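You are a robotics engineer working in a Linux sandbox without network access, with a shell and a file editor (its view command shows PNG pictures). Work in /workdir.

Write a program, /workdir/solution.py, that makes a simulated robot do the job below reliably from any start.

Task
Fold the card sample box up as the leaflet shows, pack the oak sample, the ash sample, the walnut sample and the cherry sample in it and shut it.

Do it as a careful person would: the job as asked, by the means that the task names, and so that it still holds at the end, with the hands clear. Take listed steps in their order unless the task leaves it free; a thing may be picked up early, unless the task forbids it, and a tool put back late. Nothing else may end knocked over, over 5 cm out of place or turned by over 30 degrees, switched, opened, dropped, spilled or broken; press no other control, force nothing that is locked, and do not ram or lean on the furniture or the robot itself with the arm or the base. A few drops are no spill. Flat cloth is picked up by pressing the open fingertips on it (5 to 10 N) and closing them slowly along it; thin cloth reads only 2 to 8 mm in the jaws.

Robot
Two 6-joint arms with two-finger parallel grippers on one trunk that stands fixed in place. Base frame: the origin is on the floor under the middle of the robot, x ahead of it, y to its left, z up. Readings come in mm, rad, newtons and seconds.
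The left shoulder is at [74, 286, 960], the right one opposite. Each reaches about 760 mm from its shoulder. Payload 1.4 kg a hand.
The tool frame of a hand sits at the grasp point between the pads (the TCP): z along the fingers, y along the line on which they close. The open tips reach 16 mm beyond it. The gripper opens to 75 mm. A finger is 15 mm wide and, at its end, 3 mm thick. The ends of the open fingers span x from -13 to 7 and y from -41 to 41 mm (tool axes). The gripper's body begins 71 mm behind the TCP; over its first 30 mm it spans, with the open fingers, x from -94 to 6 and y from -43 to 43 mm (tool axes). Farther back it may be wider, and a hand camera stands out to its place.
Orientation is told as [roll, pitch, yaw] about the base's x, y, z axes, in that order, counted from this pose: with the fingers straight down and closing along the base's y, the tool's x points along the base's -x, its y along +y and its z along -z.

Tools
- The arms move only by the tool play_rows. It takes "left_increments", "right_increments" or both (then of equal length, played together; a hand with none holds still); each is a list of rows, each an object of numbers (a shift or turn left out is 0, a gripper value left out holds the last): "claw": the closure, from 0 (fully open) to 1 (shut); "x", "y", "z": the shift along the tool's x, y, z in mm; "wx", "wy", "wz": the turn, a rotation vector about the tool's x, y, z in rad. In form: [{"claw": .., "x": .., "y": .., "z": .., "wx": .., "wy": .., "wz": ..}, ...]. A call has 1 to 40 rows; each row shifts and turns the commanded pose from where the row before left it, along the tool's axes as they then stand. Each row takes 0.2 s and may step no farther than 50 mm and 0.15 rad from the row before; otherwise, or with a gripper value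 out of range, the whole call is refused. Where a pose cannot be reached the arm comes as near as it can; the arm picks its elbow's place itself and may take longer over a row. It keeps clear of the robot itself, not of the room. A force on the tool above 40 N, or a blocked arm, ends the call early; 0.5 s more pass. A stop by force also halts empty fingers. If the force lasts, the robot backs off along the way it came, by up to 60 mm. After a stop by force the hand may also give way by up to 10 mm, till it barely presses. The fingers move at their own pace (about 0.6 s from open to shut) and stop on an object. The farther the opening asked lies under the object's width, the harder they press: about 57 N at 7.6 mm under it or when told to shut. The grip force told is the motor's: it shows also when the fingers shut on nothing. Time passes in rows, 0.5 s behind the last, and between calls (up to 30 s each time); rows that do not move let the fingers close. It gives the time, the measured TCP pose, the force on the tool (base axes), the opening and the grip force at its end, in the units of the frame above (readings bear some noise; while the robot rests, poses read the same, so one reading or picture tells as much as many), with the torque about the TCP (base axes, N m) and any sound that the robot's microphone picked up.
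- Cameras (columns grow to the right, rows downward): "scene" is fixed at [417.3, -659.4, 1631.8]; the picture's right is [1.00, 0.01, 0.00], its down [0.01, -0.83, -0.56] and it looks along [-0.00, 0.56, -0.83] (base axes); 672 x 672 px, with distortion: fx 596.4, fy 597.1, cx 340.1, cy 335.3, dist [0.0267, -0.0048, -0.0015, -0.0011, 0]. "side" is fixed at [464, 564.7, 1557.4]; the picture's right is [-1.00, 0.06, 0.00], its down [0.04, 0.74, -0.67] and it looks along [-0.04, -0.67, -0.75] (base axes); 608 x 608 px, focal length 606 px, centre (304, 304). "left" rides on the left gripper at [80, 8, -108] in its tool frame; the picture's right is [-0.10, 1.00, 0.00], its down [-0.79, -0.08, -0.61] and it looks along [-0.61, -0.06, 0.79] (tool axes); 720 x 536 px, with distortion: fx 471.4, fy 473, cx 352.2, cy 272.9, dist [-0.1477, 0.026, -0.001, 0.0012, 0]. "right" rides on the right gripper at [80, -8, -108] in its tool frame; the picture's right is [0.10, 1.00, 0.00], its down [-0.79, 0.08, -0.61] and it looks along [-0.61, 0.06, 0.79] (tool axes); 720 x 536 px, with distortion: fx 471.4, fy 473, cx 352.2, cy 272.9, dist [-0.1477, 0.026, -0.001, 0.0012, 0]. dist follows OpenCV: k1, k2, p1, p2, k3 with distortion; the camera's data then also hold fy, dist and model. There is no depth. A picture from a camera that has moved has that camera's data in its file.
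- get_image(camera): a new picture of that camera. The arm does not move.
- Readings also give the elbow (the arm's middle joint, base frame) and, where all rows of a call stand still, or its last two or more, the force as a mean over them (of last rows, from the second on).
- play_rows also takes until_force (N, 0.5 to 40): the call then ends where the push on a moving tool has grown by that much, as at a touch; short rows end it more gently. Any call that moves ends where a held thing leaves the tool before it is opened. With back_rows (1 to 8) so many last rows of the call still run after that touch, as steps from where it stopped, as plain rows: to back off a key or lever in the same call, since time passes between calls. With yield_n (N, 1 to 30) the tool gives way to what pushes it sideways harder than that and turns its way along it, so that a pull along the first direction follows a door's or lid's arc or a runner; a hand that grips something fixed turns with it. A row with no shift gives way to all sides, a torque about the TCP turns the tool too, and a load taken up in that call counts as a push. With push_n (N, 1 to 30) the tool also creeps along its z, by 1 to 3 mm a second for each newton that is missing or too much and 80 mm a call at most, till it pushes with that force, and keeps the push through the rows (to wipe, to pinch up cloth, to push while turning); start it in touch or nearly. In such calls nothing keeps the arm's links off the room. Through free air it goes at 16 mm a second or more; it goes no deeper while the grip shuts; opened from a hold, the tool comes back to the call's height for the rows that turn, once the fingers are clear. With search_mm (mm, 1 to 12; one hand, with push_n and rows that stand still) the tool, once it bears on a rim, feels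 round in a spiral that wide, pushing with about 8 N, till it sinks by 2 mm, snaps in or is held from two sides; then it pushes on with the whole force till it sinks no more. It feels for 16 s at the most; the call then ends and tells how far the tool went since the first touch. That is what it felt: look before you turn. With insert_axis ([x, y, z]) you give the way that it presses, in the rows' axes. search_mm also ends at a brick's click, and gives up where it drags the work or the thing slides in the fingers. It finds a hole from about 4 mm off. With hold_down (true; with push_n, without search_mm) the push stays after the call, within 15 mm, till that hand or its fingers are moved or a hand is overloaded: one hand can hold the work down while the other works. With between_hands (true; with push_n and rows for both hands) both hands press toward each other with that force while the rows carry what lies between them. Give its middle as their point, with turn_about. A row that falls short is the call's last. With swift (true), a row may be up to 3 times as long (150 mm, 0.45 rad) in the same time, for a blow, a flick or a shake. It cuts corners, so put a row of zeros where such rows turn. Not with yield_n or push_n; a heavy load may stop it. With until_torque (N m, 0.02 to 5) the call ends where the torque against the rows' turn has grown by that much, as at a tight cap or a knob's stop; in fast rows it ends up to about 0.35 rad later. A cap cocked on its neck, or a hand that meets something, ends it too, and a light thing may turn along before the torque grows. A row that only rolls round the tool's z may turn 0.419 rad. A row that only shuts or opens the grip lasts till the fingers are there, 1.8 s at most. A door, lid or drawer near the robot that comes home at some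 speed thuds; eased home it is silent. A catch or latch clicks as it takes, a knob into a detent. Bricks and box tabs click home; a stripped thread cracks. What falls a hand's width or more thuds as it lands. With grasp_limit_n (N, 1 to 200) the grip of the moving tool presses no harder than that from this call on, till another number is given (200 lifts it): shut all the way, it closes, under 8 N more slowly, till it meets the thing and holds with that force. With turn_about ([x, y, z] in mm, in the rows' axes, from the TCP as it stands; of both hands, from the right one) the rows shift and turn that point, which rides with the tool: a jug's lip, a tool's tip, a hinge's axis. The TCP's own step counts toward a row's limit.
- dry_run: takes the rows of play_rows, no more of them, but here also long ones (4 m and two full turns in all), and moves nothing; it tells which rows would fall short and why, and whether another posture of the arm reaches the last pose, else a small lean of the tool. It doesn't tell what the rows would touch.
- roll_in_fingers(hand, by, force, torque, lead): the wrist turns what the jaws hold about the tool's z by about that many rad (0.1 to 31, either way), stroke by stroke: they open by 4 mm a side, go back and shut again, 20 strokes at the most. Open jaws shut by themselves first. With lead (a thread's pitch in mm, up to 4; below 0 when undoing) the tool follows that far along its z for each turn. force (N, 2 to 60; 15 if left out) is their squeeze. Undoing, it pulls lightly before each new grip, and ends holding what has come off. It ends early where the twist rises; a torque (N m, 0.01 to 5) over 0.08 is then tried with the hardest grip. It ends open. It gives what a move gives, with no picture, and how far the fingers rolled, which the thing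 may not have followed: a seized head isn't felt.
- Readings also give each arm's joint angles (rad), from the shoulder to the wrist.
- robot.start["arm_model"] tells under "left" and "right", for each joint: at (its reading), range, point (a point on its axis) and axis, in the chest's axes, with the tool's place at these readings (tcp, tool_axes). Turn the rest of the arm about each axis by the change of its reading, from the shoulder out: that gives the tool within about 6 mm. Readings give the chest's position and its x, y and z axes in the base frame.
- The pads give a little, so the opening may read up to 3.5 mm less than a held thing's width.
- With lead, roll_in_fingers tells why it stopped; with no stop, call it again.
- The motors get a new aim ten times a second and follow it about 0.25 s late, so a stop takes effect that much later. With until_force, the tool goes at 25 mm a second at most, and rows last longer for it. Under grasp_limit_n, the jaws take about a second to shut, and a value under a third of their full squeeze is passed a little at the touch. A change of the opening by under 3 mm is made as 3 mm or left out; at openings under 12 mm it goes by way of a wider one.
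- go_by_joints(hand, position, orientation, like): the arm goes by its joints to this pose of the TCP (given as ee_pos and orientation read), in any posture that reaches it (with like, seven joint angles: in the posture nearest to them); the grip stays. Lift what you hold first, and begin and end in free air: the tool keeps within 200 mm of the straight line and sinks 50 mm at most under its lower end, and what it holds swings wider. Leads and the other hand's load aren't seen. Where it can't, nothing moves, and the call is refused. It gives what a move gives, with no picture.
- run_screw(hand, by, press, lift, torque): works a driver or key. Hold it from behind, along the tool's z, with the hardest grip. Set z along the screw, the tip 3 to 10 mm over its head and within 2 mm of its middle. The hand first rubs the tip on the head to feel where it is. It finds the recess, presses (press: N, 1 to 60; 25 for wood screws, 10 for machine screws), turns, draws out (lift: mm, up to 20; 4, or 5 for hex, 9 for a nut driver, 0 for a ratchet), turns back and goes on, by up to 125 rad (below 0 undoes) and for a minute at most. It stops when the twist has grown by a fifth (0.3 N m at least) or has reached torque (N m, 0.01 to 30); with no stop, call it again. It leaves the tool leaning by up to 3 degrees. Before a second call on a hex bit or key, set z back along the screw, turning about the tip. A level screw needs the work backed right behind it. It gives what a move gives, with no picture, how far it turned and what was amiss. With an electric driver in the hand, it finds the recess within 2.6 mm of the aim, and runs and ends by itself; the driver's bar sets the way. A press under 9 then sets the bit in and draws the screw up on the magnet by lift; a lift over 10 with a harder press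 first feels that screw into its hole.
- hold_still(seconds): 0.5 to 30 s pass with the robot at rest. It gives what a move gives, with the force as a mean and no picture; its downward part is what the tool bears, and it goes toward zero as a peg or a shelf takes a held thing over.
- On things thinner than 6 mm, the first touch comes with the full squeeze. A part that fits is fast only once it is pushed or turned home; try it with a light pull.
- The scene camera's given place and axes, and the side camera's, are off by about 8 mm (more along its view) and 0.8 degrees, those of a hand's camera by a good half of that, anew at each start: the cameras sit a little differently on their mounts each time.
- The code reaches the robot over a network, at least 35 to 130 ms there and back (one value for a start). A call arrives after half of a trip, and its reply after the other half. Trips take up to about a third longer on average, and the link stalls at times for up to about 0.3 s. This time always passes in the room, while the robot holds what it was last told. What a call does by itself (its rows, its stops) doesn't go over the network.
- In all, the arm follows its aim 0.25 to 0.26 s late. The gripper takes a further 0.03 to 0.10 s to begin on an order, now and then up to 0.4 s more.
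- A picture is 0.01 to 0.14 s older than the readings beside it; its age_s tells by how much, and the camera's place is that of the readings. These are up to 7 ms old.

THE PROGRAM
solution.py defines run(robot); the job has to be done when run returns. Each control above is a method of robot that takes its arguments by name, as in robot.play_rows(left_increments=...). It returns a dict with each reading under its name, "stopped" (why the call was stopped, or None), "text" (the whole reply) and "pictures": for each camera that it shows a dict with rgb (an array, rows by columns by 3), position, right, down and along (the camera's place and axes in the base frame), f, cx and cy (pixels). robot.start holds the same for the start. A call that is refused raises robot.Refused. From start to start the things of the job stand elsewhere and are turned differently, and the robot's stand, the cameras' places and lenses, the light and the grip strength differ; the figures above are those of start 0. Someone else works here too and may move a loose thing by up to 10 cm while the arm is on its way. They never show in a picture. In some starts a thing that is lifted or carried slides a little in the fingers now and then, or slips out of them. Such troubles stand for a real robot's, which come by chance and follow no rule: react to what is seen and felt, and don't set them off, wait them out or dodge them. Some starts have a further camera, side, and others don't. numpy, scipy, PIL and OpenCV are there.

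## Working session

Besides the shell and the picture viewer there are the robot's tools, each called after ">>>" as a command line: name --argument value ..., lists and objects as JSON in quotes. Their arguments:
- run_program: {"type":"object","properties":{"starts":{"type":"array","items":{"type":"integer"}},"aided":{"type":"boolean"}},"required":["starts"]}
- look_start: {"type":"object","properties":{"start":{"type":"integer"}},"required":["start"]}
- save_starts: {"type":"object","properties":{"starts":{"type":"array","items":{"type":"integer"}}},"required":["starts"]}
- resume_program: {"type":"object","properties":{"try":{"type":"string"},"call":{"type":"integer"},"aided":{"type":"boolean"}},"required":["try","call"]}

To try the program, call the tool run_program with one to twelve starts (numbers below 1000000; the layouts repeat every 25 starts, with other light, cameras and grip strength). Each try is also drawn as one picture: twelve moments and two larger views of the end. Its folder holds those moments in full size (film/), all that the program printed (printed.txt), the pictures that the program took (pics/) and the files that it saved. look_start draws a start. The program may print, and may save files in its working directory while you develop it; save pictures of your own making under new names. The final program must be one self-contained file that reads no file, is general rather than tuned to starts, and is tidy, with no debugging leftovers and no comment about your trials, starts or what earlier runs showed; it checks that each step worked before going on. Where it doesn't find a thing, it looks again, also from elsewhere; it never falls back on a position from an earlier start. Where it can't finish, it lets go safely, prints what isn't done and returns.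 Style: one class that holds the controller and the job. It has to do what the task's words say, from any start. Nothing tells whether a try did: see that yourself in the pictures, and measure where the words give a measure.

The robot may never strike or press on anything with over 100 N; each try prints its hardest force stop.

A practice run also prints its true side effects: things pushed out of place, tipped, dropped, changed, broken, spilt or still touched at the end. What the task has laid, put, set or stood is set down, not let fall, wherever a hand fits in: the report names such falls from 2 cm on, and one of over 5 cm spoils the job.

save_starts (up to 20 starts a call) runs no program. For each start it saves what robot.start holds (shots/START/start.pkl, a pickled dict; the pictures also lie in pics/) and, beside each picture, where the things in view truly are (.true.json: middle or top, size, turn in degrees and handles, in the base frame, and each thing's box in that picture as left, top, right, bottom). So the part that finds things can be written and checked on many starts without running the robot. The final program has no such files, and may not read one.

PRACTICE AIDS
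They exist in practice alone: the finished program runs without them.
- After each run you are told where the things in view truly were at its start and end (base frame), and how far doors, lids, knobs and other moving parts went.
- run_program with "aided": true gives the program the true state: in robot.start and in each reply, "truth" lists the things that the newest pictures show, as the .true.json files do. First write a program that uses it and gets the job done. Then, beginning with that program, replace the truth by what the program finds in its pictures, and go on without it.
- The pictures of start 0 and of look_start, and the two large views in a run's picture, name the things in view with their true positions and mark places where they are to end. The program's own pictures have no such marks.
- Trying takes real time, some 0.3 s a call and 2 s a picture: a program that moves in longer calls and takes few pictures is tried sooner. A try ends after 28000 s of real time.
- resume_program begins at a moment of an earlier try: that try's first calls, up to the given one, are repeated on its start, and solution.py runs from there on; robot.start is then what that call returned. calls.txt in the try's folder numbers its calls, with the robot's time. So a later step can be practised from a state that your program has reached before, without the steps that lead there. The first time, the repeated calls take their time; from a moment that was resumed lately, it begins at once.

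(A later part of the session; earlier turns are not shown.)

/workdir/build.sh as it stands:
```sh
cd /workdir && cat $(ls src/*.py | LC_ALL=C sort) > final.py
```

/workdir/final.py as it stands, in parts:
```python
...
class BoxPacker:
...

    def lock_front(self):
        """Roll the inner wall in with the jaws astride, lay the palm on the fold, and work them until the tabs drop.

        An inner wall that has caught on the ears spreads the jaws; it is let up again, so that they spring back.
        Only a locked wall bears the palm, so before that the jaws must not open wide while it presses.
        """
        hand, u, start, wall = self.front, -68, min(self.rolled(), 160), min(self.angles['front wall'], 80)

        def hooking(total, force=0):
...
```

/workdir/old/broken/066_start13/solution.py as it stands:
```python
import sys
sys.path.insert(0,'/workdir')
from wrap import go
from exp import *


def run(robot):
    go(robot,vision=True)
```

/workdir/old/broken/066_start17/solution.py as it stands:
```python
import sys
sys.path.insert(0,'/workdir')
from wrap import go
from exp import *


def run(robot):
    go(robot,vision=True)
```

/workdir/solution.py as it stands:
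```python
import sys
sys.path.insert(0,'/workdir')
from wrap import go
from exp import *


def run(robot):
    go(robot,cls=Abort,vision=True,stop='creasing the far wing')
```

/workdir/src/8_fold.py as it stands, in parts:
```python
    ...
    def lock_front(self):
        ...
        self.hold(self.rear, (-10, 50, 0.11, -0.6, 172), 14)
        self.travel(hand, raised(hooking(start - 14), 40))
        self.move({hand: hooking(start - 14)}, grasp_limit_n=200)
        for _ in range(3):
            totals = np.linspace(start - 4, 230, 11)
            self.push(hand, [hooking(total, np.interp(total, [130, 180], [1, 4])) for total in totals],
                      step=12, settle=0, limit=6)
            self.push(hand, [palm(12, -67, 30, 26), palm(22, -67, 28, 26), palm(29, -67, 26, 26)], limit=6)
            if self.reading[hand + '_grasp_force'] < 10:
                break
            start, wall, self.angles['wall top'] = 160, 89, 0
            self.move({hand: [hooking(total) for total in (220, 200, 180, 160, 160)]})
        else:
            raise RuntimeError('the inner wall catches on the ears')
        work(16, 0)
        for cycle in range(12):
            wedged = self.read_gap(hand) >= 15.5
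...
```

>>> run_program --starts '[719,216,229,522]' --aided true

```text
start 719: the program ran to its end; ended at 1348 s after 835 calls; force stops 0; side effects: none; picture: runs/102_start719/film.png
truly, at the start (base frame, mm): card sample box middle [355.0, -59.0, 741.0], turned -26.0 degrees; oak sample middle [487.0, -287.0, 748.0], turned -78.0 degrees; card sample box inside top [355.0, -57.0, 743.0], turned -26.0 degrees; ash sample middle [403.0, -425.0, 748.0], turned 176.0 degrees; walnut sample middle [336.0, 339.0, 748.0], turned -70.0 degrees; cherry sample middle [584.0, 232.0, 748.0], turned 18.0 degrees; card sample box left back ear middle [296.0, 82.0, 741.0], turned to 0.0 degrees (shut 90.0, open 0.0); card sample box left lid wing middle [349.0, 166.0, 741.0], turned to 0.0 degrees (shut 90.0, open 0.0); card sample box back wall middle [400.0, 31.0, 741.0], turned to -0.0 degrees (shut 90.0, open 0.0); card sample box left side middle [251.0, -7.0, 741.0], turned to 0.0 degrees (shut 90.0, open 0.0); card sample box lid middle [442.0, 117.0, 741.0], turned to 0.0 degrees (shut 90.0, open 0.0); card sample box wall top middle [298.0, -174.0, 741.0], turned to -0.0 degrees (shut 90.0, open 0.0); card sample box front wall middle [310.0, -149.0, 741.0], turned to -0.0 degrees (shut 90.0, open 0.0); card sample box inner wall middle [286.0, -198.0, 741.0], turned to 0.0 degrees (shut 90.0, open 0.0); card sample box left front ear middle [206.0, -99.0, 741.0], turned to -0.0 degrees (shut 90.0, open 0.0); card sample box right front ear middle [412.0, -202.0, 741.0], turned to -0.0 degrees (shut 90.0, open 0.0)
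truly, at the end (base frame, mm): card sample box middle [389.0, -111.0, 742.0], turned 6.0 degrees; oak sample middle [495.0, -373.0, 748.0], turned -101.0 degrees; card sample box inside top [389.0, -109.0, 743.0], turned 6.0 degrees; ash sample middle [403.0, -425.0, 748.0], turned 176.0 degrees; walnut sample middle [336.0, 339.0, 748.0], turned -70.0 degrees; cherry sample middle [584.0, 232.0, 748.0], turned 18.0 degrees; card sample box wall top middle [397.0, -184.0, 790.0], turned to 88.4 degrees (shut 90.0, open 0.0); card sample box lid flap middle [361.0, 175.0, 742.0], turned to 0.1 degrees (shut 90.0, open 0.0); card sample box front wall middle [397.0, -187.0, 766.0], turned to 89.4 degrees (shut 90.0, open 0.0); card sample box inner wall middle [396.0, -180.0, 766.0], turned to 90.7 degrees (shut 90.0, open 0.0); card sample box left front ear middle [334.0, -190.0, 766.0], turned to 89.6 degrees (shut 90.0, open 0.0); card sample box lid middle [370.0, 84.0, 742.0], turned to -0.0 degrees (shut 90.0, open 0.0); card sample box right front ear middle [459.0, -178.0, 766.0], turned to 89.6 degrees (shut 90.0, open 0.0); card sample box left lid wing middle [266.0, 77.0, 747.0], turned to 17.1 degrees (shut 90.0, open 0.0); card sample box right lid wing middle [474.0, 98.0, 742.0], turned to 0.0 degrees (shut 90.0, open 0.0); card sample box left side middle [298.0, -120.0, 766.0], turned to 89.3 degrees (shut 90.0, open 0.0)
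truly, parts that move: card sample box left back ear turns from 90 (shut) to 0 (open) degrees: 0 at the start, -31 to 156.2 on the way, 84.1 at the end; card sample box left lid wing turns from 90 (shut) to 0 (open) degrees: 0 at the start, 0 to 42.1 on the way, 17.1 at the end; card sample box back wall turns from 90 (shut) to 0 (open) degrees: -0 at the start, -0 to 1.9 on the way, 0 at the end; card sample box left side turns from 90 (shut) to 0 (open) degrees: 0 at the start, 0 to 147.9 on the way, 89.3 at the end; card sample box lid turns from 90 (shut) to 0 (open) degrees: 0 at the start, 0 to 0 on the way, -0 at the end; card sample box wall top turns from 90 (shut) to 0 (open) degrees: -0 at the start, -18.4 to 89.5 on the way, 88.4 at the end; card sample box front wall turns from 90 (shut) to 0 (open) degrees: -0 at the start, -0.1 to 90.9 on the way, 89.4 at the end; card sample box inner wall turns from 90 (shut) to 0 (open) degrees: 0 at the start, 0 to 127.4 on the way, 90.7 at the end
looking for the samples

start 216: the program ran to its end; ended at 1277 s after 808 calls; force stops 0; side effects: none; picture: runs/102_start216/film.png
truly, at the start (base frame, mm): card sample box middle [461.0, -120.0, 741.0], turned 138.0 degrees; oak sample middle [391.0, -466.0, 748.0], turned 53.0 degrees; card sample box inside top [460.0, -121.0, 743.0], turned 138.0 degrees; ash sample middle [557.0, -433.0, 748.0], turned -152.0 degrees; walnut sample middle [355.0, 116.0, 748.0], turned 178.0 degrees; cherry sample middle [472.0, 186.0, 748.0], turned -127.0 degrees; card sample box lid middle [329.0, -265.0, 741.0], turned to -0.0 degrees (shut 90.0, open 0.0); card sample box left lid wing middle [405.0, -338.0, 741.0], turned to 0.0 degrees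 (shut 90.0, open 0.0); card sample box lid flap middle [267.0, -332.0, 741.0], turned to 0.0 degrees (shut 90.0, open 0.0); card sample box back wall middle [393.0, -194.0, 741.0], turned to -0.0 degrees (shut 90.0, open 0.0); card sample box right lid wing middle [249.0, -196.0, 741.0], turned to 0.0 degrees (shut 90.0, open 0.0); card sample box left back ear middle [479.0, -272.0, 741.0], turned to 0.0 degrees (shut 90.0, open 0.0); card sample box right side middle [375.0, -42.0, 741.0], turned to 0.0 degrees (shut 90.0, open 0.0); card sample box right back ear middle [308.0, -116.0, 741.0], turned to 0.0 degrees (shut 90.0, open 0.0); card sample box right front ear middle [444.0, 34.0, 741.0], turned to -0.0 degrees (shut 90.0, open 0.0); card sample box left side middle [546.0, -198.0, 741.0], turned to 0.0 degrees (shut 90.0, open 0.0)
truly, at the end (base frame, mm): card sample box middle [392.0, 109.0, 741.0], turned 177.0 degrees; oak sample middle [391.0, -466.0, 748.0], turned 53.0 degrees; card sample box inside top [392.0, 107.0, 743.0], turned 177.0 degrees; ash sample middle [557.0, -433.0, 748.0], turned -152.0 degrees; cherry sample middle [419.0, 390.0, 748.0], turned -75.0 degrees; card sample box wall top middle [396.0, 182.0, 790.0], turned to 89.5 degrees (shut 90.0, open 0.0); card sample box lid flap middle [375.0, -178.0, 742.0], turned to 0.0 degrees (shut 90.0, open 0.0); card sample box front wall middle [396.0, 185.0, 766.0], turned to 89.4 degrees (shut 90.0, open 0.0); card sample box inner wall middle [396.0, 178.0, 766.0], turned to 89.6 degrees (shut 90.0, open 0.0); card sample box right front ear middle [334.0, 186.0, 766.0], turned to 89.6 degrees (shut 90.0, open 0.0); card sample box lid middle [380.0, -87.0, 741.0], turned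 to -0.0 degrees (shut 90.0, open 0.0); card sample box left front ear middle [459.0, 178.0, 766.0], turned to 89.6 degrees (shut 90.0, open 0.0); card sample box right lid wing middle [276.0, -84.0, 747.0], turned to 16.2 degrees (shut 90.0, open 0.0); card sample box left lid wing middle [485.0, -97.0, 742.0], turned to 0.0 degrees (shut 90.0, open 0.0); card sample box right side middle [300.0, 114.0, 766.0], turned to 89.3 degrees (shut 90.0, open 0.0); card sample box back wall middle [386.0, 8.0, 741.0], turned to 0.0 degrees (shut 90.0, open 0.0)
truly, parts that move: card sample box lid turns from 90 (shut) to 0 (open) degrees: -0 at the start, -0.1 to -0 on the way, -0 at the end; card sample box left lid wing turns from 90 (shut) to 0 (open) degrees: 0 at the start, 0 to 0 on the way, 0 at the end; card sample box lid flap turns from 90 (shut) to 0 (open) degrees: 0 at the start, 0 to 0.1 on the way, 0 at the end; card sample box back wall turns from 90 (shut) to 0 (open) degrees: -0 at the start, -0 to 2 on the way, 0 at the end; card sample box right lid wing turns from 90 (shut) to 0 (open) degrees: 0 at the start, 0 to 42.4 on the way, 16.2 at the end; card sample box left back ear turns from 90 (shut) to 0 (open) degrees: 0 at the start, -17.7 to 159.5 on the way, 80.6 at the end; card sample box right side turns from 90 (shut) to 0 (open) degrees: 0 at the start, 0 to 156 on the way, 89.3 at the end; card sample box right back ear turns from 90 (shut) to 0 (open) degrees: 0 at the start, -59.4 to 163.1 on the way, 89.9 at the end
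looking for the samples

start 229: the program ran to its end; ended at 1400 s after 852 calls; force stops 0; side effects: none; picture: runs/102_start229/film.png
truly, at the start (base frame, mm): card sample box middle [487.0, 102.0, 741.0], turned 168.0 degrees; oak sample middle [598.0, -271.0, 748.0], turned 45.0 degrees; card sample box inside top [486.0, 100.0, 743.0], turned 168.0 degrees; ash sample middle [300.0, -210.0, 748.0], turned 28.0 degrees; walnut sample middle [392.0, 334.0, 748.0], turned 158.0 degrees; cherry sample middle [515.0, 566.0, 748.0], turned -171.0 degrees; card sample box right lid wing middle [342.0, -71.0, 741.0], turned to 0.0 degrees (shut 90.0, open 0.0); card sample box right back ear middle [353.0, 28.0, 741.0], turned to 0.0 degrees (shut 90.0, open 0.0); card sample box right front ear middle [395.0, 226.0, 741.0], turned to -0.0 degrees (shut 90.0, open 0.0); card sample box lid middle [445.0, -90.0, 741.0], turned to 0.0 degrees (shut 90.0, open 0.0); card sample box right side middle [373.0, 126.0, 741.0], turned to 0.0 degrees (shut 90.0, open 0.0); card sample box back wall middle [465.0, 3.0, 741.0], turned to -0.0 degrees (shut 90.0, open 0.0); card sample box lid flap middle [426.0, -179.0, 741.0], turned to 0.0 degrees (shut 90.0, open 0.0); card sample box front wall middle [508.0, 200.0, 741.0], turned to -0.0 degrees (shut 90.0, open 0.0); card sample box wall top middle [514.0, 227.0, 741.0], turned to -0.0 degrees (shut 90.0, open 0.0); card sample box inner wall middle [519.0, 253.0, 741.0], turned to 0.0 degrees (shut 90.0, open 0.0)
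truly, at the end (base frame, mm): card sample box middle [397.0, 116.0, 742.0], turned 172.0 degrees; oak sample middle [598.0, -271.0, 748.0], turned 45.0 degrees; card sample box inside top [396.0, 114.0, 743.0], turned 172.0 degrees; ash sample middle [419.0, -389.0, 748.0], turned -15.0 degrees; walnut sample middle [419.0, 388.0, 748.0], turned -167.0 degrees; cherry sample middle [515.0, 566.0, 748.0], turned -171.0 degrees; card sample box wall top middle [407.0, 189.0, 790.0], turned to 88.8 degrees (shut 90.0, open 0.0); card sample box lid flap middle [358.0, -169.0, 741.0], turned to 0.0 degrees (shut 90.0, open 0.0); card sample box front wall middle [407.0, 192.0, 766.0], turned to 89.4 degrees (shut 90.0, open 0.0); card sample box right front ear middle [344.0, 197.0, 766.0], turned to 89.6 degrees (shut 90.0, open 0.0); card sample box inner wall middle [406.0, 185.0, 766.0], turned to 90.4 degrees (shut 90.0, open 0.0); card sample box lid middle [370.0, -78.0, 741.0], turned to -0.0 degrees (shut 90.0, open 0.0); card sample box right lid wing middle [266.0, -67.0, 746.0], turned to 15.8 degrees (shut 90.0, open 0.0); card sample box left lid wing middle [474.0, -95.0, 742.0], turned to 0.2 degrees (shut 90.0, open 0.0); card sample box right side middle [306.0, 128.0, 766.0], turned to 89.3 degrees (shut 90.0, open 0.0); card sample box left side middle [488.0, 104.0, 766.0], turned to 89.3 degrees (shut 90.0, open 0.0)
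truly, parts that move: card sample box right lid wing turns from 90 (shut) to 0 (open) degrees: 0 at the start, 0 to 41.8 on the way, 15.8 at the end; card sample box right back ear turns from 90 (shut) to 0 (open) degrees: 0 at the start, -23.7 to 165.1 on the way, 92.9 at the end; card sample box right front ear turns from 90 (shut) to 0 (open) degrees: -0 at the start, -23.7 to 160.8 on the way, 89.6 at the end; card sample box lid turns from 90 (shut) to 0 (open) degrees: 0 at the start, 0 to 0 on the way, -0 at the end; card sample box right side turns from 90 (shut) to 0 (open) degrees: 0 at the start, 0 to 145 on the way, 89.3 at the end; card sample box back wall turns from 90 (shut) to 0 (open) degrees: -0 at the start, -0 to 1.4 on the way, 0 at the end; card sample box lid flap turns from 90 (shut) to 0 (open) degrees: 0 at the start, 0 to 0.1 on the way, 0 at the end; card sample box front wall turns from 90 (shut) to 0 (open) degrees: -0 at the start, -0.1 to 90.8 on the way, 89.4 at the end
looking for the samples

start 522: the program ran to its end; ended at 1351 s after 816 calls; force stops 0; side effects: none; picture: runs/102_start522/film.png
truly, at the start (base frame, mm): card sample box middle [378.0, 69.0, 741.0], turned 11.0 degrees; oak sample middle [288.0, -363.0, 748.0], turned -58.0 degrees; card sample box inside top [378.0, 70.0, 743.0], turned 11.0 degrees; ash sample middle [508.0, -248.0, 748.0], turned -108.0 degrees; walnut sample middle [304.0, 491.0, 748.0], turned -126.0 degrees; cherry sample middle [536.0, 406.0, 748.0], turned -101.0 degrees; card sample box lid flap middle [321.0, 350.0, 741.0], turned to 0.0 degrees (shut 90.0, open 0.0); card sample box lid middle [339.0, 261.0, 741.0], turned to 0.0 degrees (shut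 90.0, open 0.0); card sample box right lid wing middle [442.0, 285.0, 741.0], turned to 0.0 degrees (shut 90.0, open 0.0); card sample box left lid wing middle [235.0, 243.0, 741.0], turned to 0.0 degrees (shut 90.0, open 0.0); card sample box inner wall middle [409.0, -83.0, 741.0], turned to 0.0 degrees (shut 90.0, open 0.0)
truly, at the end (base frame, mm): card sample box middle [398.0, -113.0, 742.0], turned 6.0 degrees; oak sample middle [288.0, -363.0, 748.0], turned -58.0 degrees; card sample box inside top [397.0, -112.0, 743.0], turned 6.0 degrees; ash sample middle [422.0, -388.0, 748.0], turned -103.0 degrees; walnut sample middle [304.0, 491.0, 748.0], turned -126.0 degrees; cherry sample middle [536.0, 406.0, 748.0], turned -101.0 degrees; card sample box wall top middle [405.0, -186.0, 790.0], turned to 89.9 degrees (shut 90.0, open 0.0); card sample box lid flap middle [370.0, 173.0, 742.0], turned to 0.1 degrees (shut 90.0, open 0.0); card sample box front wall middle [405.0, -190.0, 766.0], turned to 89.4 degrees (shut 90.0, open 0.0); card sample box left front ear middle [343.0, -192.0, 766.0], turned to 89.6 degrees (shut 90.0, open 0.0); card sample box inner wall middle [404.0, -183.0, 766.0], turned to 89.3 degrees (shut 90.0, open 0.0); card sample box lid middle [378.0, 82.0, 742.0], turned to -0.0 degrees (shut 90.0, open 0.0); card sample box left lid wing middle [274.0, 75.0, 747.0], turned to 15.9 degrees (shut 90.0, open 0.0); card sample box right lid wing middle [483.0, 95.0, 742.0], turned to 0.1 degrees (shut 90.0, open 0.0); card sample box left side middle [306.0, -122.0, 766.0], turned to 89.4 degrees (shut 90.0, open 0.0); card sample box right side middle [489.0, -104.0, 766.0], turned to 89.4 degrees (shut 90.0, open 0.0)
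truly, parts that move: card sample box lid flap turns from 90 (shut) to 0 (open) degrees: 0 at the start, 0 to 0.1 on the way, 0.1 at the end; card sample box lid turns from 90 (shut) to 0 (open) degrees: 0 at the start, 0 to 0 on the way, -0 at the end; card sample box right lid wing turns from 90 (shut) to 0 (open) degrees: 0 at the start, 0 to 0.2 on the way, 0.1 at the end; card sample box left lid wing turns from 90 (shut) to 0 (open) degrees: 0 at the start, 0 to 42 on the way, 15.9 at the end; card sample box inner wall turns from 90 (shut) to 0 (open) degrees: 0 at the start, 0 to 127.8 on the way, 89.3 at the end; card sample box back wall turns from 90 (shut) to 0 (open) degrees: -0 at the start, -0.1 to 0.3 on the way, 0 at the end; card sample box left back ear turns from 90 (shut) to 0 (open) degrees: 0 at the start, -29.5 to 155.7 on the way, 78.9 at the end; card sample box right back ear turns from 90 (shut) to 0 (open) degrees: 0 at the start, -18.3 to 156.9 on the way, 82.3 at the end
looking for the samples
```

```bash
cd /workdir; cp final.py final_102.py; cp final.py solution.py; for s in 719 216 229 522; do echo == $s; grep "^Stopped\|^Not fin" runs/102_start$s/log.txt | cut -c1-160; grep lock_front runs/102_start$s/trace.txt | awk -F'|' '{print $1"|"$2"|"$4}' | sed 's/ w\[[^]]*\]//; s/ F\[[^]]*\]//; s/ lock_front//; s/ .be=[0-9]*//g; s/box \[[^]]*\]//' | awk '{ if (prev ~ /p\[-68,-67,26\]/ && $0 !~ /p\[-68,-67,26\]/) {print prev; print $0}; prev=$0 }'; done
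```

```text
== 719
Stopped while rolling the inner wall in: forced abort
740 | p[-68,-67,26] e[0,3,6] g25/2 |   fw=90 wt=15 iw=127 fs=86 ffe=90 ns=86 nfe=90
741 | p[-68,-71,30] e[0,3,3] g17/13 |   fw=90 wt=30 iw=126 fs=87 ffe=90 ns=87 nfe=90
789 | p[-68,-67,26] e[0,7,20] g32/26 |   fw=91 wt=-4 iw=116 fs=84 ffe=94 ns=92 nfe=114
790 | p[-68,-48,68] e[-2,-4,-3] g43/0 |   fw=76 wt=8 iw=84 fs=83 ns=83 nfe=87
817 | p[-68,-67,26] e[0,1,6] g25/1 |   fw=90 wt=28 iw=117 fs=86 ffe=90 ns=86 nfe=90
818 | p[-68,-71,30] e[1,0,2] g17/8 |   fw=90 wt=34 iw=124 fs=87 ffe=90 ns=87 nfe=90
== 216
Stopped while moving the cherry sample out of the way: the cherry sample is not in the jaws
790 | p[-68,-67,26] e[0,3,8] g24/2 |   fw=90 wt=18 iw=127 fs=86 ffe=90 ns=86 nfe=90 Nw=16
791 | p[-68,-71,30] e[0,4,3] g18/14 |   fw=90 wt=28 iw=127 fs=87 ffe=90 ns=87 nfe=90 Nw=16
== 229
Stopped while rolling the inner wall in: forced abort
783 | p[-68,-67,26] e[-1,1,8] g25/1 |   fw=90 wt=16 iw=127 fs=86 ffe=90 ns=86 nfe=90
784 | p[-68,-71,30] e[0,2,4] g18/13 |   fw=90 wt=28 iw=127 fs=87 ffe=90 ns=87 nfe=90
834 | p[-68,-67,26] e[-1,1,7] g25/2 |   fw=90 wt=34 iw=111 fs=86 ffe=91 ns=86 nfe=91
835 | p[-68,-71,30] e[0,-1,3] g16/5 |   fw=90 wt=39 iw=122 fs=87 ffe=90 ns=87 nfe=90
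== 522
Stopped while rolling the inner wall in: forced abort
721 | p[-68,-67,26] e[0,0,6] g25/3 |   fw=90 wt=16 iw=128 fs=86 ffe=90 ns=86 nfe=90
722 | p[-68,-71,30] e[0,1,2] g17/10 |   fw=90 wt=31 iw=126 fs=87 ffe=90 ns=87 nfe=90
770 | p[-68,-67,26] e[0,5,24] g29/13 |   fw=91 wt=-2 iw=112 fs=92 ffe=117 ns=84 nfe=96
771 | p[-68,-48,68] e[-4,-4,-5] g42/0 |   fw=76 wt=8 iw=86 fs=83 ns=84 nfe=88
798 | p[-68,-67,26] e[-1,0,6] g25/1 |   fw=90 wt=26 iw=120 fs=86 ffe=90 ns=86 nfe=90
799 | p[-68,-71,30] e[0,1,2] g18/8 |   fw=90 wt=32 iw=125 fs=87 ffe=90 ns=87 nfe=90
```

```bash
cd /workdir; sed -i "s/if self.reading\[hand + '_grasp_force'\] < 10:/if self.reading[hand + '_grasp_force'] < 7:/" src/8_fold.py; sh build.sh; cp final.py final_103.py; cp final.py solution.py; diff final_095.py solution.py; awk 'length>120' solution.py | wc -l; cd /tmp && python3 -c "import runpy; print(runpy.run_path('/workdir/solution.py')['run'])"
```

```text
1452c1452,1456
<         """Roll the inner wall in with the jaws astride, lay the palm on the fold, and work them until the tabs drop."""
---
>         """Roll the inner wall in with the jaws astride, lay the palm on the fold, and work them until the tabs drop.
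> 
>         An inner wall that has caught on the ears spreads the jaws; it is let up again, so that they spring back.
>         Only a locked wall bears the palm, so before that the jaws must not open wide while it presses.
>         """
1476,1479c1480,1490
<         totals = np.linspace(start - 4, 230, 11)
<         self.push(hand, [hooking(total, np.interp(total, [130, 180], [1, 4])) for total in totals],
<                   step=12, settle=0, limit=6)
<         self.push(hand, [palm(12, -67, 30, 26), palm(22, -67, 28, 26), palm(29, -67, 26, 26)], limit=6)
---
>         for _ in range(3):
>             totals = np.linspace(start - 4, 230, 11)
>             self.push(hand, [hooking(total, np.interp(total, [130, 180], [1, 4])) for total in totals],
>                       step=12, settle=0, limit=6)
>             self.push(hand, [palm(12, -67, 30, 26), palm(22, -67, 28, 26), palm(29, -67, 26, 26)], limit=6)
>             if self.reading[hand + '_grasp_force'] < 7:
>                 break
>             start, wall, self.angles['wall top'] = 160, 89, 0
>             self.move({hand: [hooking(total) for total in (220, 200, 180, 160, 160)]})
>         else:
>             raise RuntimeError('the inner wall catches on the ears')
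1481,1483c1492,1495
<         for cycle in range(10):
<             work(5, 24 if self.read_gap(hand) < 15.5 and cycle % 4 else 0)
<             if self.clicks > 1:
---
>         for cycle in range(12):
>             wedged = self.read_gap(hand) >= 15.5
>             work(5, 24 if cycle % 4 and not wedged else 0)
>             if self.clicks > 1 or (wedged and cycle == 3):
1485a1498,1499
>         if self.clicks < 2:
>             raise RuntimeError('the tabs have not dropped into their slots')
0
<function run at 0x7f9362f3b2e0>
```

>>> run_program --starts '[819,804,816,822,823,800]'

```text
start 819: the program ran to its end; ended at 2111 s after 1314 calls; force stops 0; side effects: none; picture: runs/103_start819/film.png
truly, at the start (base frame, mm): card sample box middle [355.0, -59.0, 741.0], turned -26.0 degrees; oak sample middle [487.0, -287.0, 748.0], turned -78.0 degrees; card sample box inside top [355.0, -57.0, 743.0], turned -26.0 degrees; ash sample middle [403.0, -425.0, 748.0], turned 176.0 degrees; walnut sample middle [336.0, 339.0, 748.0], turned -70.0 degrees; cherry sample middle [584.0, 232.0, 748.0], turned 18.0 degrees; card sample box left back ear middle [296.0, 82.0, 741.0], turned to 0.0 degrees (shut 90.0, open 0.0); card sample box left side middle [251.0, -7.0, 741.0], turned to 0.0 degrees (shut 90.0, open 0.0); card sample box left lid wing middle [349.0, 166.0, 741.0], turned to 0.0 degrees (shut 90.0, open 0.0); card sample box back wall middle [400.0, 31.0, 741.0], turned to -0.0 degrees (shut 90.0, open 0.0); card sample box lid middle [442.0, 117.0, 741.0], turned to 0.0 degrees (shut 90.0, open 0.0); card sample box left front ear middle [206.0, -99.0, 741.0], turned to -0.0 degrees (shut 90.0, open 0.0); card sample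 box front wall middle [310.0, -149.0, 741.0], turned to -0.0 degrees (shut 90.0, open 0.0); card sample box lid flap middle [483.0, 198.0, 741.0], turned to 0.0 degrees (shut 90.0, open 0.0); card sample box wall top middle [298.0, -174.0, 741.0], turned to -0.0 degrees (shut 90.0, open 0.0); card sample box right back ear middle [503.0, -21.0, 741.0], turned to 0.0 degrees (shut 90.0, open 0.0)
truly, at the end (base frame, mm): card sample box middle [383.0, -110.0, 741.0], turned 2.0 degrees; card sample box wall top middle [386.0, -184.0, 790.0], turned to 88.7 degrees (shut 90.0, open 0.0); card sample box front wall middle [386.0, -187.0, 766.0], turned to 89.4 degrees (shut 90.0, open 0.0); card sample box inner wall middle [385.0, -180.0, 766.0], turned to 90.4 degrees (shut 90.0, open 0.0); card sample box left front ear middle [323.0, -186.0, 766.0], turned to 89.6 degrees (shut 90.0, open 0.0); card sample box lid middle [383.0, -103.0, 786.0], turned to 95.1 degrees (shut 90.0, open 0.0); card sample box left side middle [291.0, -114.0, 766.0], turned to 89.7 degrees (shut 90.0, open 0.0); card sample box left lid wing middle [297.0, -109.0, 768.0], turned to 94.8 degrees (shut 90.0, open 0.0); card sample box right lid wing middle [467.0, -102.0, 768.0], turned to 96.4 degrees (shut 90.0, open 0.0); card sample box right side middle [474.0, -107.0, 766.0], turned to 89.7 degrees (shut 90.0, open 0.0); card sample box back wall middle [380.0, -33.0, 766.0], turned to 87.6 degrees (shut 90.0, open 0.0); sample box leaflet middle [697.0, -89.0, 873.0], turned -100.0 degrees
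truly, parts that move: card sample box left back ear turns from 90 (shut) to 0 (open) degrees: 0 at the start, -33 to 158.7 on the way, 89.5 at the end; card sample box left side turns from 90 (shut) to 0 (open) degrees: 0 at the start, 0 to 148.3 on the way, 89.7 at the end; card sample box left lid wing turns from 90 (shut) to 0 (open) degrees: 0 at the start, 0 to 169.2 on the way, 94.8 at the end; card sample box back wall turns from 90 (shut) to 0 (open) degrees: -0 at the start, -0.1 to 90.5 on the way, 87.6 at the end; card sample box lid turns from 90 (shut) to 0 (open) degrees: 0 at the start, -2.7 to 95.1 on the way, 95.1 at the end; card sample box left front ear turns from 90 (shut) to 0 (open) degrees: -0 at the start, -33.1 to 161.8 on the way, 89.6 at the end; card sample box front wall turns from 90 (shut) to 0 (open) degrees: -0 at the start, -0.1 to 90.6 on the way, 89.4 at the end; card sample box lid flap turns from 90 (shut) to 0 (open) degrees: 0 at the start, 0 to 104.3 on the way, 84.6 at the end
The box is folded, packed and shut.

start 804: the program ran to its end; ended at 2135 s after 1258 calls; force stops 0; side effects: none; picture: runs/103_start804/film.png
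truly, at the start (base frame, mm): card sample box middle [487.0, 102.0, 741.0], turned 168.0 degrees; oak sample middle [598.0, -271.0, 748.0], turned 45.0 degrees; card sample box inside top [486.0, 100.0, 743.0], turned 168.0 degrees; ash sample middle [300.0, -210.0, 748.0], turned 28.0 degrees; walnut sample middle [392.0, 334.0, 748.0], turned 158.0 degrees; cherry sample middle [515.0, 566.0, 748.0], turned -171.0 degrees; card sample box right front ear middle [395.0, 226.0, 741.0], turned to -0.0 degrees (shut 90.0, open 0.0); card sample box right lid wing middle [342.0, -71.0, 741.0], turned to 0.0 degrees (shut 90.0, open 0.0); card sample box right back ear middle [353.0, 28.0, 741.0], turned to 0.0 degrees (shut 90.0, open 0.0); card sample box right side middle [373.0, 126.0, 741.0], turned to 0.0 degrees (shut 90.0, open 0.0); card sample box lid middle [445.0, -90.0, 741.0], turned to 0.0 degrees (shut 90.0, open 0.0); card sample box inner wall middle [519.0, 253.0, 741.0], turned to 0.0 degrees (shut 90.0, open 0.0); card sample box wall top middle [514.0, 227.0, 741.0], turned to -0.0 degrees (shut 90.0, open 0.0); card sample box front wall middle [508.0, 200.0, 741.0], turned to -0.0 degrees (shut 90.0, open 0.0); card sample box lid flap middle [426.0, -179.0, 741.0], turned to 0.0 degrees (shut 90.0, open 0.0); card sample box back wall middle [465.0, 3.0, 741.0], turned to -0.0 degrees (shut 90.0, open 0.0)
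truly, at the end (base frame, mm): card sample box middle [398.0, 108.0, 741.0], turned 174.0 degrees; card sample box wall top middle [405.0, 181.0, 790.0], turned to 88.8 degrees (shut 90.0, open 0.0); card sample box front wall middle [405.0, 184.0, 766.0], turned to 89.4 degrees (shut 90.0, open 0.0); card sample box inner wall middle [405.0, 177.0, 766.0], turned to 90.4 degrees (shut 90.0, open 0.0); card sample box lid middle [397.0, 101.0, 786.0], turned to 95.0 degrees (shut 90.0, open 0.0); card sample box right side middle [306.0, 117.0, 766.0], turned to 89.7 degrees (shut 90.0, open 0.0); card sample box right lid wing middle [313.0, 112.0, 768.0], turned to 96.0 degrees (shut 90.0, open 0.0); card sample box back wall middle [390.0, 31.0, 766.0], turned to 87.6 degrees (shut 90.0, open 0.0); card sample box left lid wing middle [481.0, 95.0, 768.0], turned to 97.3 degrees (shut 90.0, open 0.0); card sample box left side middle [489.0, 99.0, 766.0], turned to 89.7 degrees (shut 90.0, open 0.0)
truly, parts that move: card sample box right front ear turns from 90 (shut) to 0 (open) degrees: -0 at the start, -20.9 to 163.9 on the way, 89.6 at the end; card sample box right lid wing turns from 90 (shut) to 0 (open) degrees: 0 at the start, 0 to 171.8 on the way, 96 at the end; card sample box right back ear turns from 90 (shut) to 0 (open) degrees: 0 at the start, -20.9 to 155.4 on the way, 89.5 at the end; card sample box right side turns from 90 (shut) to 0 (open) degrees: 0 at the start, 0 to 144 on the way, 89.7 at the end; card sample box lid turns from 90 (shut) to 0 (open) degrees: 0 at the start, -2.6 to 95.1 on the way, 95 at the end; card sample box inner wall turns from 90 (shut) to 0 (open) degrees: 0 at the start, 0 to 127.4 on the way, 90.4 at the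 end; card sample box wall top turns from 90 (shut) to 0 (open) degrees: -0 at the start, -0.5 to 89.8 on the way, 88.8 at the end; card sample box front wall turns from 90 (shut) to 0 (open) degrees: -0 at the start, -0.1 to 90.7 on the way, 89.4 at the end
The box is folded, packed and shut.

start 816: the program ran to its end; ended at 1880 s after 1128 calls; force stops 0; side effects: none; picture: runs/103_start816/film.png
truly, at the start (base frame, mm): card sample box middle [461.0, -120.0, 741.0], turned 138.0 degrees; oak sample middle [391.0, -466.0, 748.0], turned 53.0 degrees; card sample box inside top [460.0, -121.0, 743.0], turned 138.0 degrees; ash sample middle [557.0, -433.0, 748.0], turned -152.0 degrees; walnut sample middle [355.0, 116.0, 748.0], turned 178.0 degrees; cherry sample middle [472.0, 186.0, 748.0], turned -127.0 degrees; card sample box lid flap middle [267.0, -332.0, 741.0], turned to 0.0 degrees (shut 90.0, open 0.0); card sample box left lid wing middle [405.0, -338.0, 741.0], turned to 0.0 degrees (shut 90.0, open 0.0); card sample box lid middle [329.0, -265.0, 741.0], turned to -0.0 degrees (shut 90.0, open 0.0); card sample box right lid wing middle [249.0, -196.0, 741.0], turned to 0.0 degrees (shut 90.0, open 0.0); card sample box right front ear middle [444.0, 34.0, 741.0], turned to -0.0 degrees (shut 90.0, open 0.0)
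truly, at the end (base frame, mm): card sample box middle [402.0, 116.0, 742.0], turned 172.0 degrees; oak sample middle [391.0, -466.0, 748.0], turned 53.0 degrees; card sample box inside top [402.0, 115.0, 743.0], turned 172.0 degrees; ash sample middle [557.0, -433.0, 748.0], turned -152.0 degrees; walnut sample middle [464.0, 480.0, 748.0], turned -157.0 degrees; cherry sample middle [419.0, 390.0, 748.0], turned -75.0 degrees; card sample box inner wall middle [420.0, 240.0, 777.0], turned to 88.6 degrees (shut 90.0, open 0.0); card sample box right front ear middle [347.0, 202.0, 770.0], turned to 82.0 degrees (shut 90.0, open 0.0); card sample box wall top middle [420.0, 242.0, 753.0], turned to 0.8 degrees (shut 90.0, open 0.0); card sample box lid flap middle [362.0, -168.0, 742.0], turned to 0.0 degrees (shut 90.0, open 0.0); card sample box front wall middle [416.0, 215.0, 747.0], turned to 12.4 degrees (shut 90.0, open 0.0); card sample box lid middle [374.0, -78.0, 741.0], turned to -0.0 degrees (shut 90.0, open 0.0); card sample box left front ear middle [477.0, 181.0, 769.0], turned to 87.2 degrees (shut 90.0, open 0.0); card sample box right lid wing middle [271.0, -66.0, 746.0], turned to 15.8 degrees (shut 90.0, open 0.0); card sample box left lid wing middle [478.0, -96.0, 742.0], turned to 0.0 degrees (shut 90.0, open 0.0); card sample box right side middle [308.0, 130.0, 765.0], turned to 81.2 degrees (shut 90.0, open 0.0)
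truly, parts that move: card sample box lid flap turns from 90 (shut) to 0 (open) degrees: 0 at the start, 0 to 0.1 on the way, 0 at the end; card sample box left lid wing turns from 90 (shut) to 0 (open) degrees: 0 at the start, 0 to 0 on the way, 0 at the end; card sample box lid turns from 90 (shut) to 0 (open) degrees: -0 at the start, -0 to -0 on the way, -0 at the end; card sample box right lid wing turns from 90 (shut) to 0 (open) degrees: 0 at the start, 0 to 41.6 on the way, 15.8 at the end; card sample box right front ear turns from 90 (shut) to 0 (open) degrees: -0 at the start, -36.3 to 160.6 on the way, 82 at the end; card sample box left back ear turns from 90 (shut) to 0 (open) degrees: 0 at the start, -18.2 to 156.2 on the way, 84.9 at the end; card sample box back wall turns from 90 (shut) to 0 (open) degrees: -0 at the start, -0 to 1.9 on the way, -0 at the end; card sample box right back ear turns from 90 (shut) to 0 (open) degrees: 0 at the start, -36.3 to 158.9 on the way, 83.2 at the end
Stopped while rolling the inner wall in: the tabs have not dropped into their slots
Stopped while rolling the inner wall in: the tabs have not dropped into their slots
Stopped while rolling the inner wall in: the tabs have not dropped into their slots
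Stopped while rolling the inner wall in: the tabs have not dropped into their slots
Stopped while rolling the inner wall in: the tabs have not dropped into their slots
Not finished: gave up while rolling the inner wall in (5 tries did not do it); this and the later steps are not done.

start 822: the program ran to its end; ended at 2044 s after 1250 calls; force stops 0; side effects: none; picture: runs/103_start822/film.png
truly, at the start (base frame, mm): card sample box middle [378.0, 69.0, 741.0], turned 11.0 degrees; oak sample middle [288.0, -363.0, 748.0], turned -58.0 degrees; card sample box inside top [378.0, 70.0, 743.0], turned 11.0 degrees; ash sample middle [508.0, -248.0, 748.0], turned -108.0 degrees; walnut sample middle [304.0, 491.0, 748.0], turned -126.0 degrees; cherry sample middle [536.0, 406.0, 748.0], turned -101.0 degrees; card sample box lid middle [339.0, 261.0, 741.0], turned to 0.0 degrees (shut 90.0, open 0.0); card sample box back wall middle [358.0, 168.0, 741.0], turned to -0.0 degrees (shut 90.0, open 0.0); card sample box left lid wing middle [235.0, 243.0, 741.0], turned to 0.0 degrees (shut 90.0, open 0.0); card sample box left back ear middle [245.0, 144.0, 741.0], turned to 0.0 degrees (shut 90.0, open 0.0); card sample box lid flap middle [321.0, 350.0, 741.0], turned to 0.0 degrees (shut 90.0, open 0.0); card sample box right lid wing middle [442.0, 285.0, 741.0], turned to 0.0 degrees (shut 90.0, open 0.0); card sample box right back ear middle [471.0, 190.0, 741.0], turned to 0.0 degrees (shut 90.0, open 0.0); card sample box left side middle [264.0, 46.0, 741.0], turned to 0.0 degrees (shut 90.0, open 0.0); card sample box right side middle [491.0, 92.0, 741.0], turned to 0.0 degrees (shut 90.0, open 0.0); card sample box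 front wall middle [398.0, -30.0, 741.0], turned to -0.0 degrees (shut 90.0, open 0.0)
truly, at the end (base frame, mm): card sample box middle [392.0, -104.0, 741.0], turned 5.0 degrees; card sample box inside top [392.0, -102.0, 743.0], turned 5.0 degrees; card sample box wall top middle [398.0, -177.0, 790.0], turned to 88.9 degrees (shut 90.0, open 0.0); card sample box front wall middle [398.0, -181.0, 766.0], turned to 89.4 degrees (shut 90.0, open 0.0); card sample box inner wall middle [398.0, -173.0, 766.0], turned to 90.2 degrees (shut 90.0, open 0.0); card sample box lid flap middle [397.0, -169.0, 765.0], turned to 85.4 degrees (shut 90.0, open 0.0); card sample box lid middle [392.0, -97.0, 787.0], turned to 94.3 degrees (shut 90.0, open 0.0); card sample box left lid wing middle [306.0, -106.0, 769.0], turned to 93.6 degrees (shut 90.0, open 0.0); card sample box left side middle [301.0, -111.0, 766.0], turned to 89.7 degrees (shut 90.0, open 0.0); card sample box back wall middle [386.0, -27.0, 766.0], turned to 87.5 degrees (shut 90.0, open 0.0); card sample box right lid wing middle [477.0, -93.0, 769.0], turned to 96.4 degrees (shut 90.0, open 0.0); card sample box right back ear middle [451.0, -26.0, 766.0], turned to 89.4 degrees (shut 90.0, open 0.0); card sample box right side middle [484.0, -97.0, 766.0], turned to 89.7 degrees (shut 90.0, open 0.0); sample box leaflet middle [704.0, 104.0, 873.0], turned -75.0 degrees
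truly, parts that move: card sample box lid turns from 90 (shut) to 0 (open) degrees: 0 at the start, -2.6 to 94.9 on the way, 94.3 at the end; card sample box back wall turns from 90 (shut) to 0 (open) degrees: -0 at the start, -0 to 90.5 on the way, 87.5 at the end; card sample box left lid wing turns from 90 (shut) to 0 (open) degrees: 0 at the start, 0 to 167.7 on the way, 93.6 at the end; card sample box left back ear turns from 90 (shut) to 0 (open) degrees: 0 at the start, -27.1 to 155.5 on the way, 89.4 at the end; card sample box lid flap turns from 90 (shut) to 0 (open) degrees: 0 at the start, 0 to 116.5 on the way, 85.4 at the end; card sample box right lid wing turns from 90 (shut) to 0 (open) degrees: 0 at the start, 0 to 172 on the way, 96.4 at the end; card sample box right back ear turns from 90 (shut) to 0 (open) degrees: 0 at the start, -18.3 to 154.3 on the way, 89.4 at the end; card sample box left side turns from 90 (shut) to 0 (open) degrees: 0 at the start, 0 to 146.5 on the way, 89.7 at the end
The box is folded, packed and shut.

start 823: the program ran to its end; ended at 2388 s after 1482 calls; force stops 0; side effects: none; picture: runs/103_start823/film.png
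truly, at the start (base frame, mm): card sample box middle [461.0, -178.0, 741.0], turned -40.0 degrees; oak sample middle [621.0, -424.0, 748.0], turned 17.0 degrees; card sample box inside top [462.0, -177.0, 743.0], turned -40.0 degrees; ash sample middle [421.0, -472.0, 748.0], turned -24.0 degrees; walnut sample middle [353.0, 194.0, 748.0], turned -75.0 degrees; cherry sample middle [493.0, 341.0, 748.0], turned 152.0 degrees; card sample box inner wall middle [361.0, -297.0, 741.0], turned to 0.0 degrees (shut 90.0, open 0.0); card sample box wall top middle [378.0, -276.0, 741.0], turned to -0.0 degrees (shut 90.0, open 0.0); card sample box front wall middle [396.0, -255.0, 741.0], turned to -0.0 degrees (shut 90.0, open 0.0); card sample box right front ear middle [483.0, -331.0, 741.0], turned to -0.0 degrees (shut 90.0, open 0.0); card sample box left front ear middle [306.0, -182.0, 741.0], turned to -0.0 degrees (shut 90.0, open 0.0); card sample box left back ear middle [437.0, -27.0, 741.0], turned to 0.0 degrees (shut 90.0, open 0.0); card sample box left side middle [372.0, -103.0, 741.0], turned to 0.0 degrees (shut 90.0, open 0.0); card sample box right side middle [549.0, -252.0, 741.0], turned to 0.0 degrees (shut 90.0, open 0.0); card sample box left lid wing middle [508.0, 42.0, 741.0], turned to 0.0 degrees (shut 90.0, open 0.0); card sample box back wall middle [526.0, -101.0, 741.0], turned to -0.0 degrees (shut 90.0, open 0.0)
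truly, at the end (base frame, mm): card sample box middle [395.0, -105.0, 741.0], turned 1.0 degrees; card sample box wall top middle [396.0, -178.0, 790.0], turned to 87.9 degrees (shut 90.0, open 0.0); card sample box front wall middle [396.0, -182.0, 766.0], turned to 89.4 degrees (shut 90.0, open 0.0); card sample box inner wall middle [396.0, -175.0, 766.0], turned to 91.3 degrees (shut 90.0, open 0.0); card sample box lid middle [395.0, -98.0, 786.0], turned to 95.0 degrees (shut 90.0, open 0.0); card sample box left side middle [303.0, -106.0, 766.0], turned to 89.7 degrees (shut 90.0, open 0.0); card sample box left lid wing middle [309.0, -101.0, 768.0], turned to 95.6 degrees (shut 90.0, open 0.0); card sample box back wall middle [393.0, -27.0, 766.0], turned to 87.6 degrees (shut 90.0, open 0.0); card sample box right side middle [486.0, -103.0, 766.0], turned to 89.7 degrees (shut 90.0, open 0.0)
truly, parts that move: card sample box inner wall turns from 90 (shut) to 0 (open) degrees: 0 at the start, 0 to 127.5 on the way, 91.3 at the end; card sample box wall top turns from 90 (shut) to 0 (open) degrees: -0 at the start, -0.6 to 89.3 on the way, 87.9 at the end; card sample box front wall turns from 90 (shut) to 0 (open) degrees: -0 at the start, -0.2 to 90.6 on the way, 89.4 at the end; card sample box right front ear turns from 90 (shut) to 0 (open) degrees: -0 at the start, -16.4 to 163.1 on the way, 89.6 at the end; card sample box left front ear turns from 90 (shut) to 0 (open) degrees: -0 at the start, -30.2 to 160.2 on the way, 89.6 at the end; card sample box left back ear turns from 90 (shut) to 0 (open) degrees: 0 at the start, -30.2 to 160.5 on the way, 89.5 at the end; card sample box left side turns from 90 (shut) to 0 (open) degrees: 0 at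 the start, 0 to 147.6 on the way, 89.7 at the end; card sample box right side turns from 90 (shut) to 0 (open) degrees: 0 at the start, 0 to 142.2 on the way, 89.7 at the end
The box is folded, packed and shut.

start 800: the program ran to its end; ended at 2194 s after 1376 calls; force stops 0; side effects: none; picture: runs/103_start800/film.png
truly, at the start (base frame, mm): card sample box middle [395.0, -117.0, 741.0], turned -24.0 degrees; oak sample middle [530.0, -312.0, 748.0], turned 42.0 degrees; card sample box inside top [396.0, -116.0, 743.0], turned -24.0 degrees; ash sample middle [514.0, -468.0, 748.0], turned -172.0 degrees; walnut sample middle [365.0, 234.0, 748.0], turned -86.0 degrees; cherry sample middle [460.0, 254.0, 748.0], turned -89.0 degrees; card sample box front wall middle [354.0, -210.0, 741.0], turned to -0.0 degrees (shut 90.0, open 0.0); card sample box wall top middle [343.0, -235.0, 741.0], turned to -0.0 degrees (shut 90.0, open 0.0); card sample box inner wall middle [332.0, -259.0, 741.0], turned to 0.0 degrees (shut 90.0, open 0.0); card sample box left back ear middle [329.0, 21.0, 741.0], turned to 0.0 degrees (shut 90.0, open 0.0); card sample box left front ear middle [248.0, -165.0, 741.0], turned to -0.0 degrees (shut 90.0, open 0.0); card sample box left side middle [289.0, -71.0, 741.0], turned to 0.0 degrees (shut 90.0, open 0.0); card sample box left lid wing middle [379.0, 108.0, 741.0], turned to 0.0 degrees (shut 90.0, open 0.0); card sample box right front ear middle [459.0, -258.0, 741.0], turned to -0.0 degrees (shut 90.0, open 0.0); card sample box right side middle [501.0, -164.0, 741.0], turned to 0.0 degrees (shut 90.0, open 0.0); card sample box back wall middle [435.0, -25.0, 741.0], turned to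 -0.0 degrees (shut 90.0, open 0.0)
truly, at the end (base frame, mm): card sample box middle [395.0, -97.0, 741.0], turned 4.0 degrees; card sample box wall top middle [400.0, -170.0, 790.0], turned to 87.6 degrees (shut 90.0, open 0.0); card sample box front wall middle [400.0, -173.0, 766.0], turned to 89.4 degrees (shut 90.0, open 0.0); card sample box inner wall middle [399.0, -166.0, 766.0], turned to 91.5 degrees (shut 90.0, open 0.0); card sample box lid flap middle [399.0, -162.0, 764.0], turned to 84.8 degrees (shut 90.0, open 0.0); card sample box lid middle [395.0, -90.0, 786.0], turned to 94.8 degrees (shut 90.0, open 0.0); card sample box back wall middle [390.0, -19.0, 766.0], turned to 87.6 degrees (shut 90.0, open 0.0); card sample box left side middle [304.0, -102.0, 766.0], turned to 89.7 degrees (shut 90.0, open 0.0); card sample box left lid wing middle [309.0, -97.0, 768.0], turned to 94.5 degrees (shut 90.0, open 0.0); card sample box right lid wing middle [479.0, -86.0, 768.0], turned to 97.8 degrees (shut 90.0, open 0.0); card sample box right side middle [487.0, -91.0, 766.0], turned to 89.7 degrees (shut 90.0, open 0.0)
truly, parts that move: card sample box front wall turns from 90 (shut) to 0 (open) degrees: -0 at the start, -0.1 to 90.7 on the way, 89.4 at the end; card sample box wall top turns from 90 (shut) to 0 (open) degrees: -0 at the start, -0.4 to 88.7 on the way, 87.6 at the end; card sample box inner wall turns from 90 (shut) to 0 (open) degrees: 0 at the start, 0 to 128.4 on the way, 91.5 at the end; card sample box left back ear turns from 90 (shut) to 0 (open) degrees: 0 at the start, -38.3 to 159.9 on the way, 89.4 at the end; card sample box left front ear turns from 90 (shut) to 0 (open) degrees: -0 at the start, -38.4 to 158.8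 on the way, 89.6 at the end; card sample box left side turns from 90 (shut) to 0 (open) degrees: 0 at the start, 0 to 149.7 on the way, 89.7 at the end; card sample box left lid wing turns from 90 (shut) to 0 (open) degrees: 0 at the start, 0 to 169.7 on the way, 94.5 at the end; card sample box right front ear turns from 90 (shut) to 0 (open) degrees: -0 at the start, -17.1 to 162.1 on the way, 89.6 at the end
The box is folded, packed and shut.
```

```bash
cd /workdir; cmp solution.py final_103.py; ls runs/103_start816; ls runs/103_start816/pics | grep png | tail -60 | tr '\n' ' '; grep -n "get_image" runs/103_start816/calls.txt | tail -45 | awk '{print $1,$2}' | tr '\n' ';'; cat mo.py
```

```text
calls.txt
film
film.png
pics
printed.txt
solution.py
415_left.png 416_right.png 417_scene.png 418_side.png 459_left.png 460_right.png 461_scene.png 462_side.png 497_left.png 498_right.png 499_scene.png 500_side.png 540_left.png 541_right.png 542_scene.png 543_side.png 577_left.png 578_right.png 579_scene.png 580_side.png 612_left.png 613_right.png 614_scene.png 615_side.png 632_left.png 633_right.png 634_scene.png 635_side.png 652_left.png 653_right.png 654_scene.png 655_side.png 679_left.png 680_right.png 681_scene.png 682_side.png 708_left.png 709_right.png 710_scene.png 711_side.png 752_left.png 753_right.png 754_scene.png 755_side.png 819_left.png 820_right.png 821_scene.png 822_side.png 842_left.png 843_right.png 844_scene.png 845_side.png 871_left.png 872_right.png 873_scene.png 874_side.png 947_left.png 948_right.png 949_scene.png 950_side.png 592:592 1002.8;609:609 1038.0;610:610 1038.1;611:611 1038.3;612:612 1038.5;636:636 1086.8;637:637 1087.0;638:638 1087.3;639:639 1087.4;665:665 1139.7;666:666 1139.9;667:667 1140.1;668:668 1140.3;708:708 1204.5;709:709 1204.7;710:710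 1204.9;711:711 1205.1;774:774 1313.9;775:775 1314.1;776:776 1314.3;777:777 1314.4;797:797 1352.7;798:798 1352.9;799:799 1353.1;800:800 1353.3;826:826 1403.3;827:827 1403.4;828:828 1403.6;829:829 1403.9;901:901 1517.2;902:902 1517.3;903:903 1517.5;904:904 1517.7;975:975 1634.2;976:976 1634.4;977:977 1634.6;978:978 1634.8;1049:1049 1751.1;1050:1050 1751.2;1051:1051 1751.4;1052:1052 1751.6;1123:1123 1869.9;1124:1124 1870.1;1125:1125 1870.3;1126:1126 1870.5;import sys,cv2,numpy as np,glob
# python3 mo.py RUN:START/cam/a-b ... : montage of a run's pictures (index into the camera's list)
ims=[]
for a in sys.argv[1:]:
    rs,cam,rng=a.split('/'); r,s=rs.split(':')
    fs=sorted(glob.glob('runs/%03d_start%s/pics/*_%s.png'%(int(r),s,cam)),key=lambda f:int(f.split('/')[-1].split('_')[0]))
    i,j=rng.split(':'); 
    for f in fs[int(i):(int(j) if j else None)]:
        im=cv2.imread(f)
        if cam=='scene': im=im[170:470,130:530]
        im=cv2.resize(im,(480,360)); cv2.putText(im,s+' '+f.split('/')[-1][:-4],(5,20),0,.6,(0,0,255),2); ims.append(im)
n=3 if len(ims)<=9 else 4
while len(ims)%n: ims.append(ims[0]*0)
cv2.imwrite('v/a.png',np.vstack([np.hstack(ims[i:i+n]) for i in range(0,len(ims),n)]))
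```

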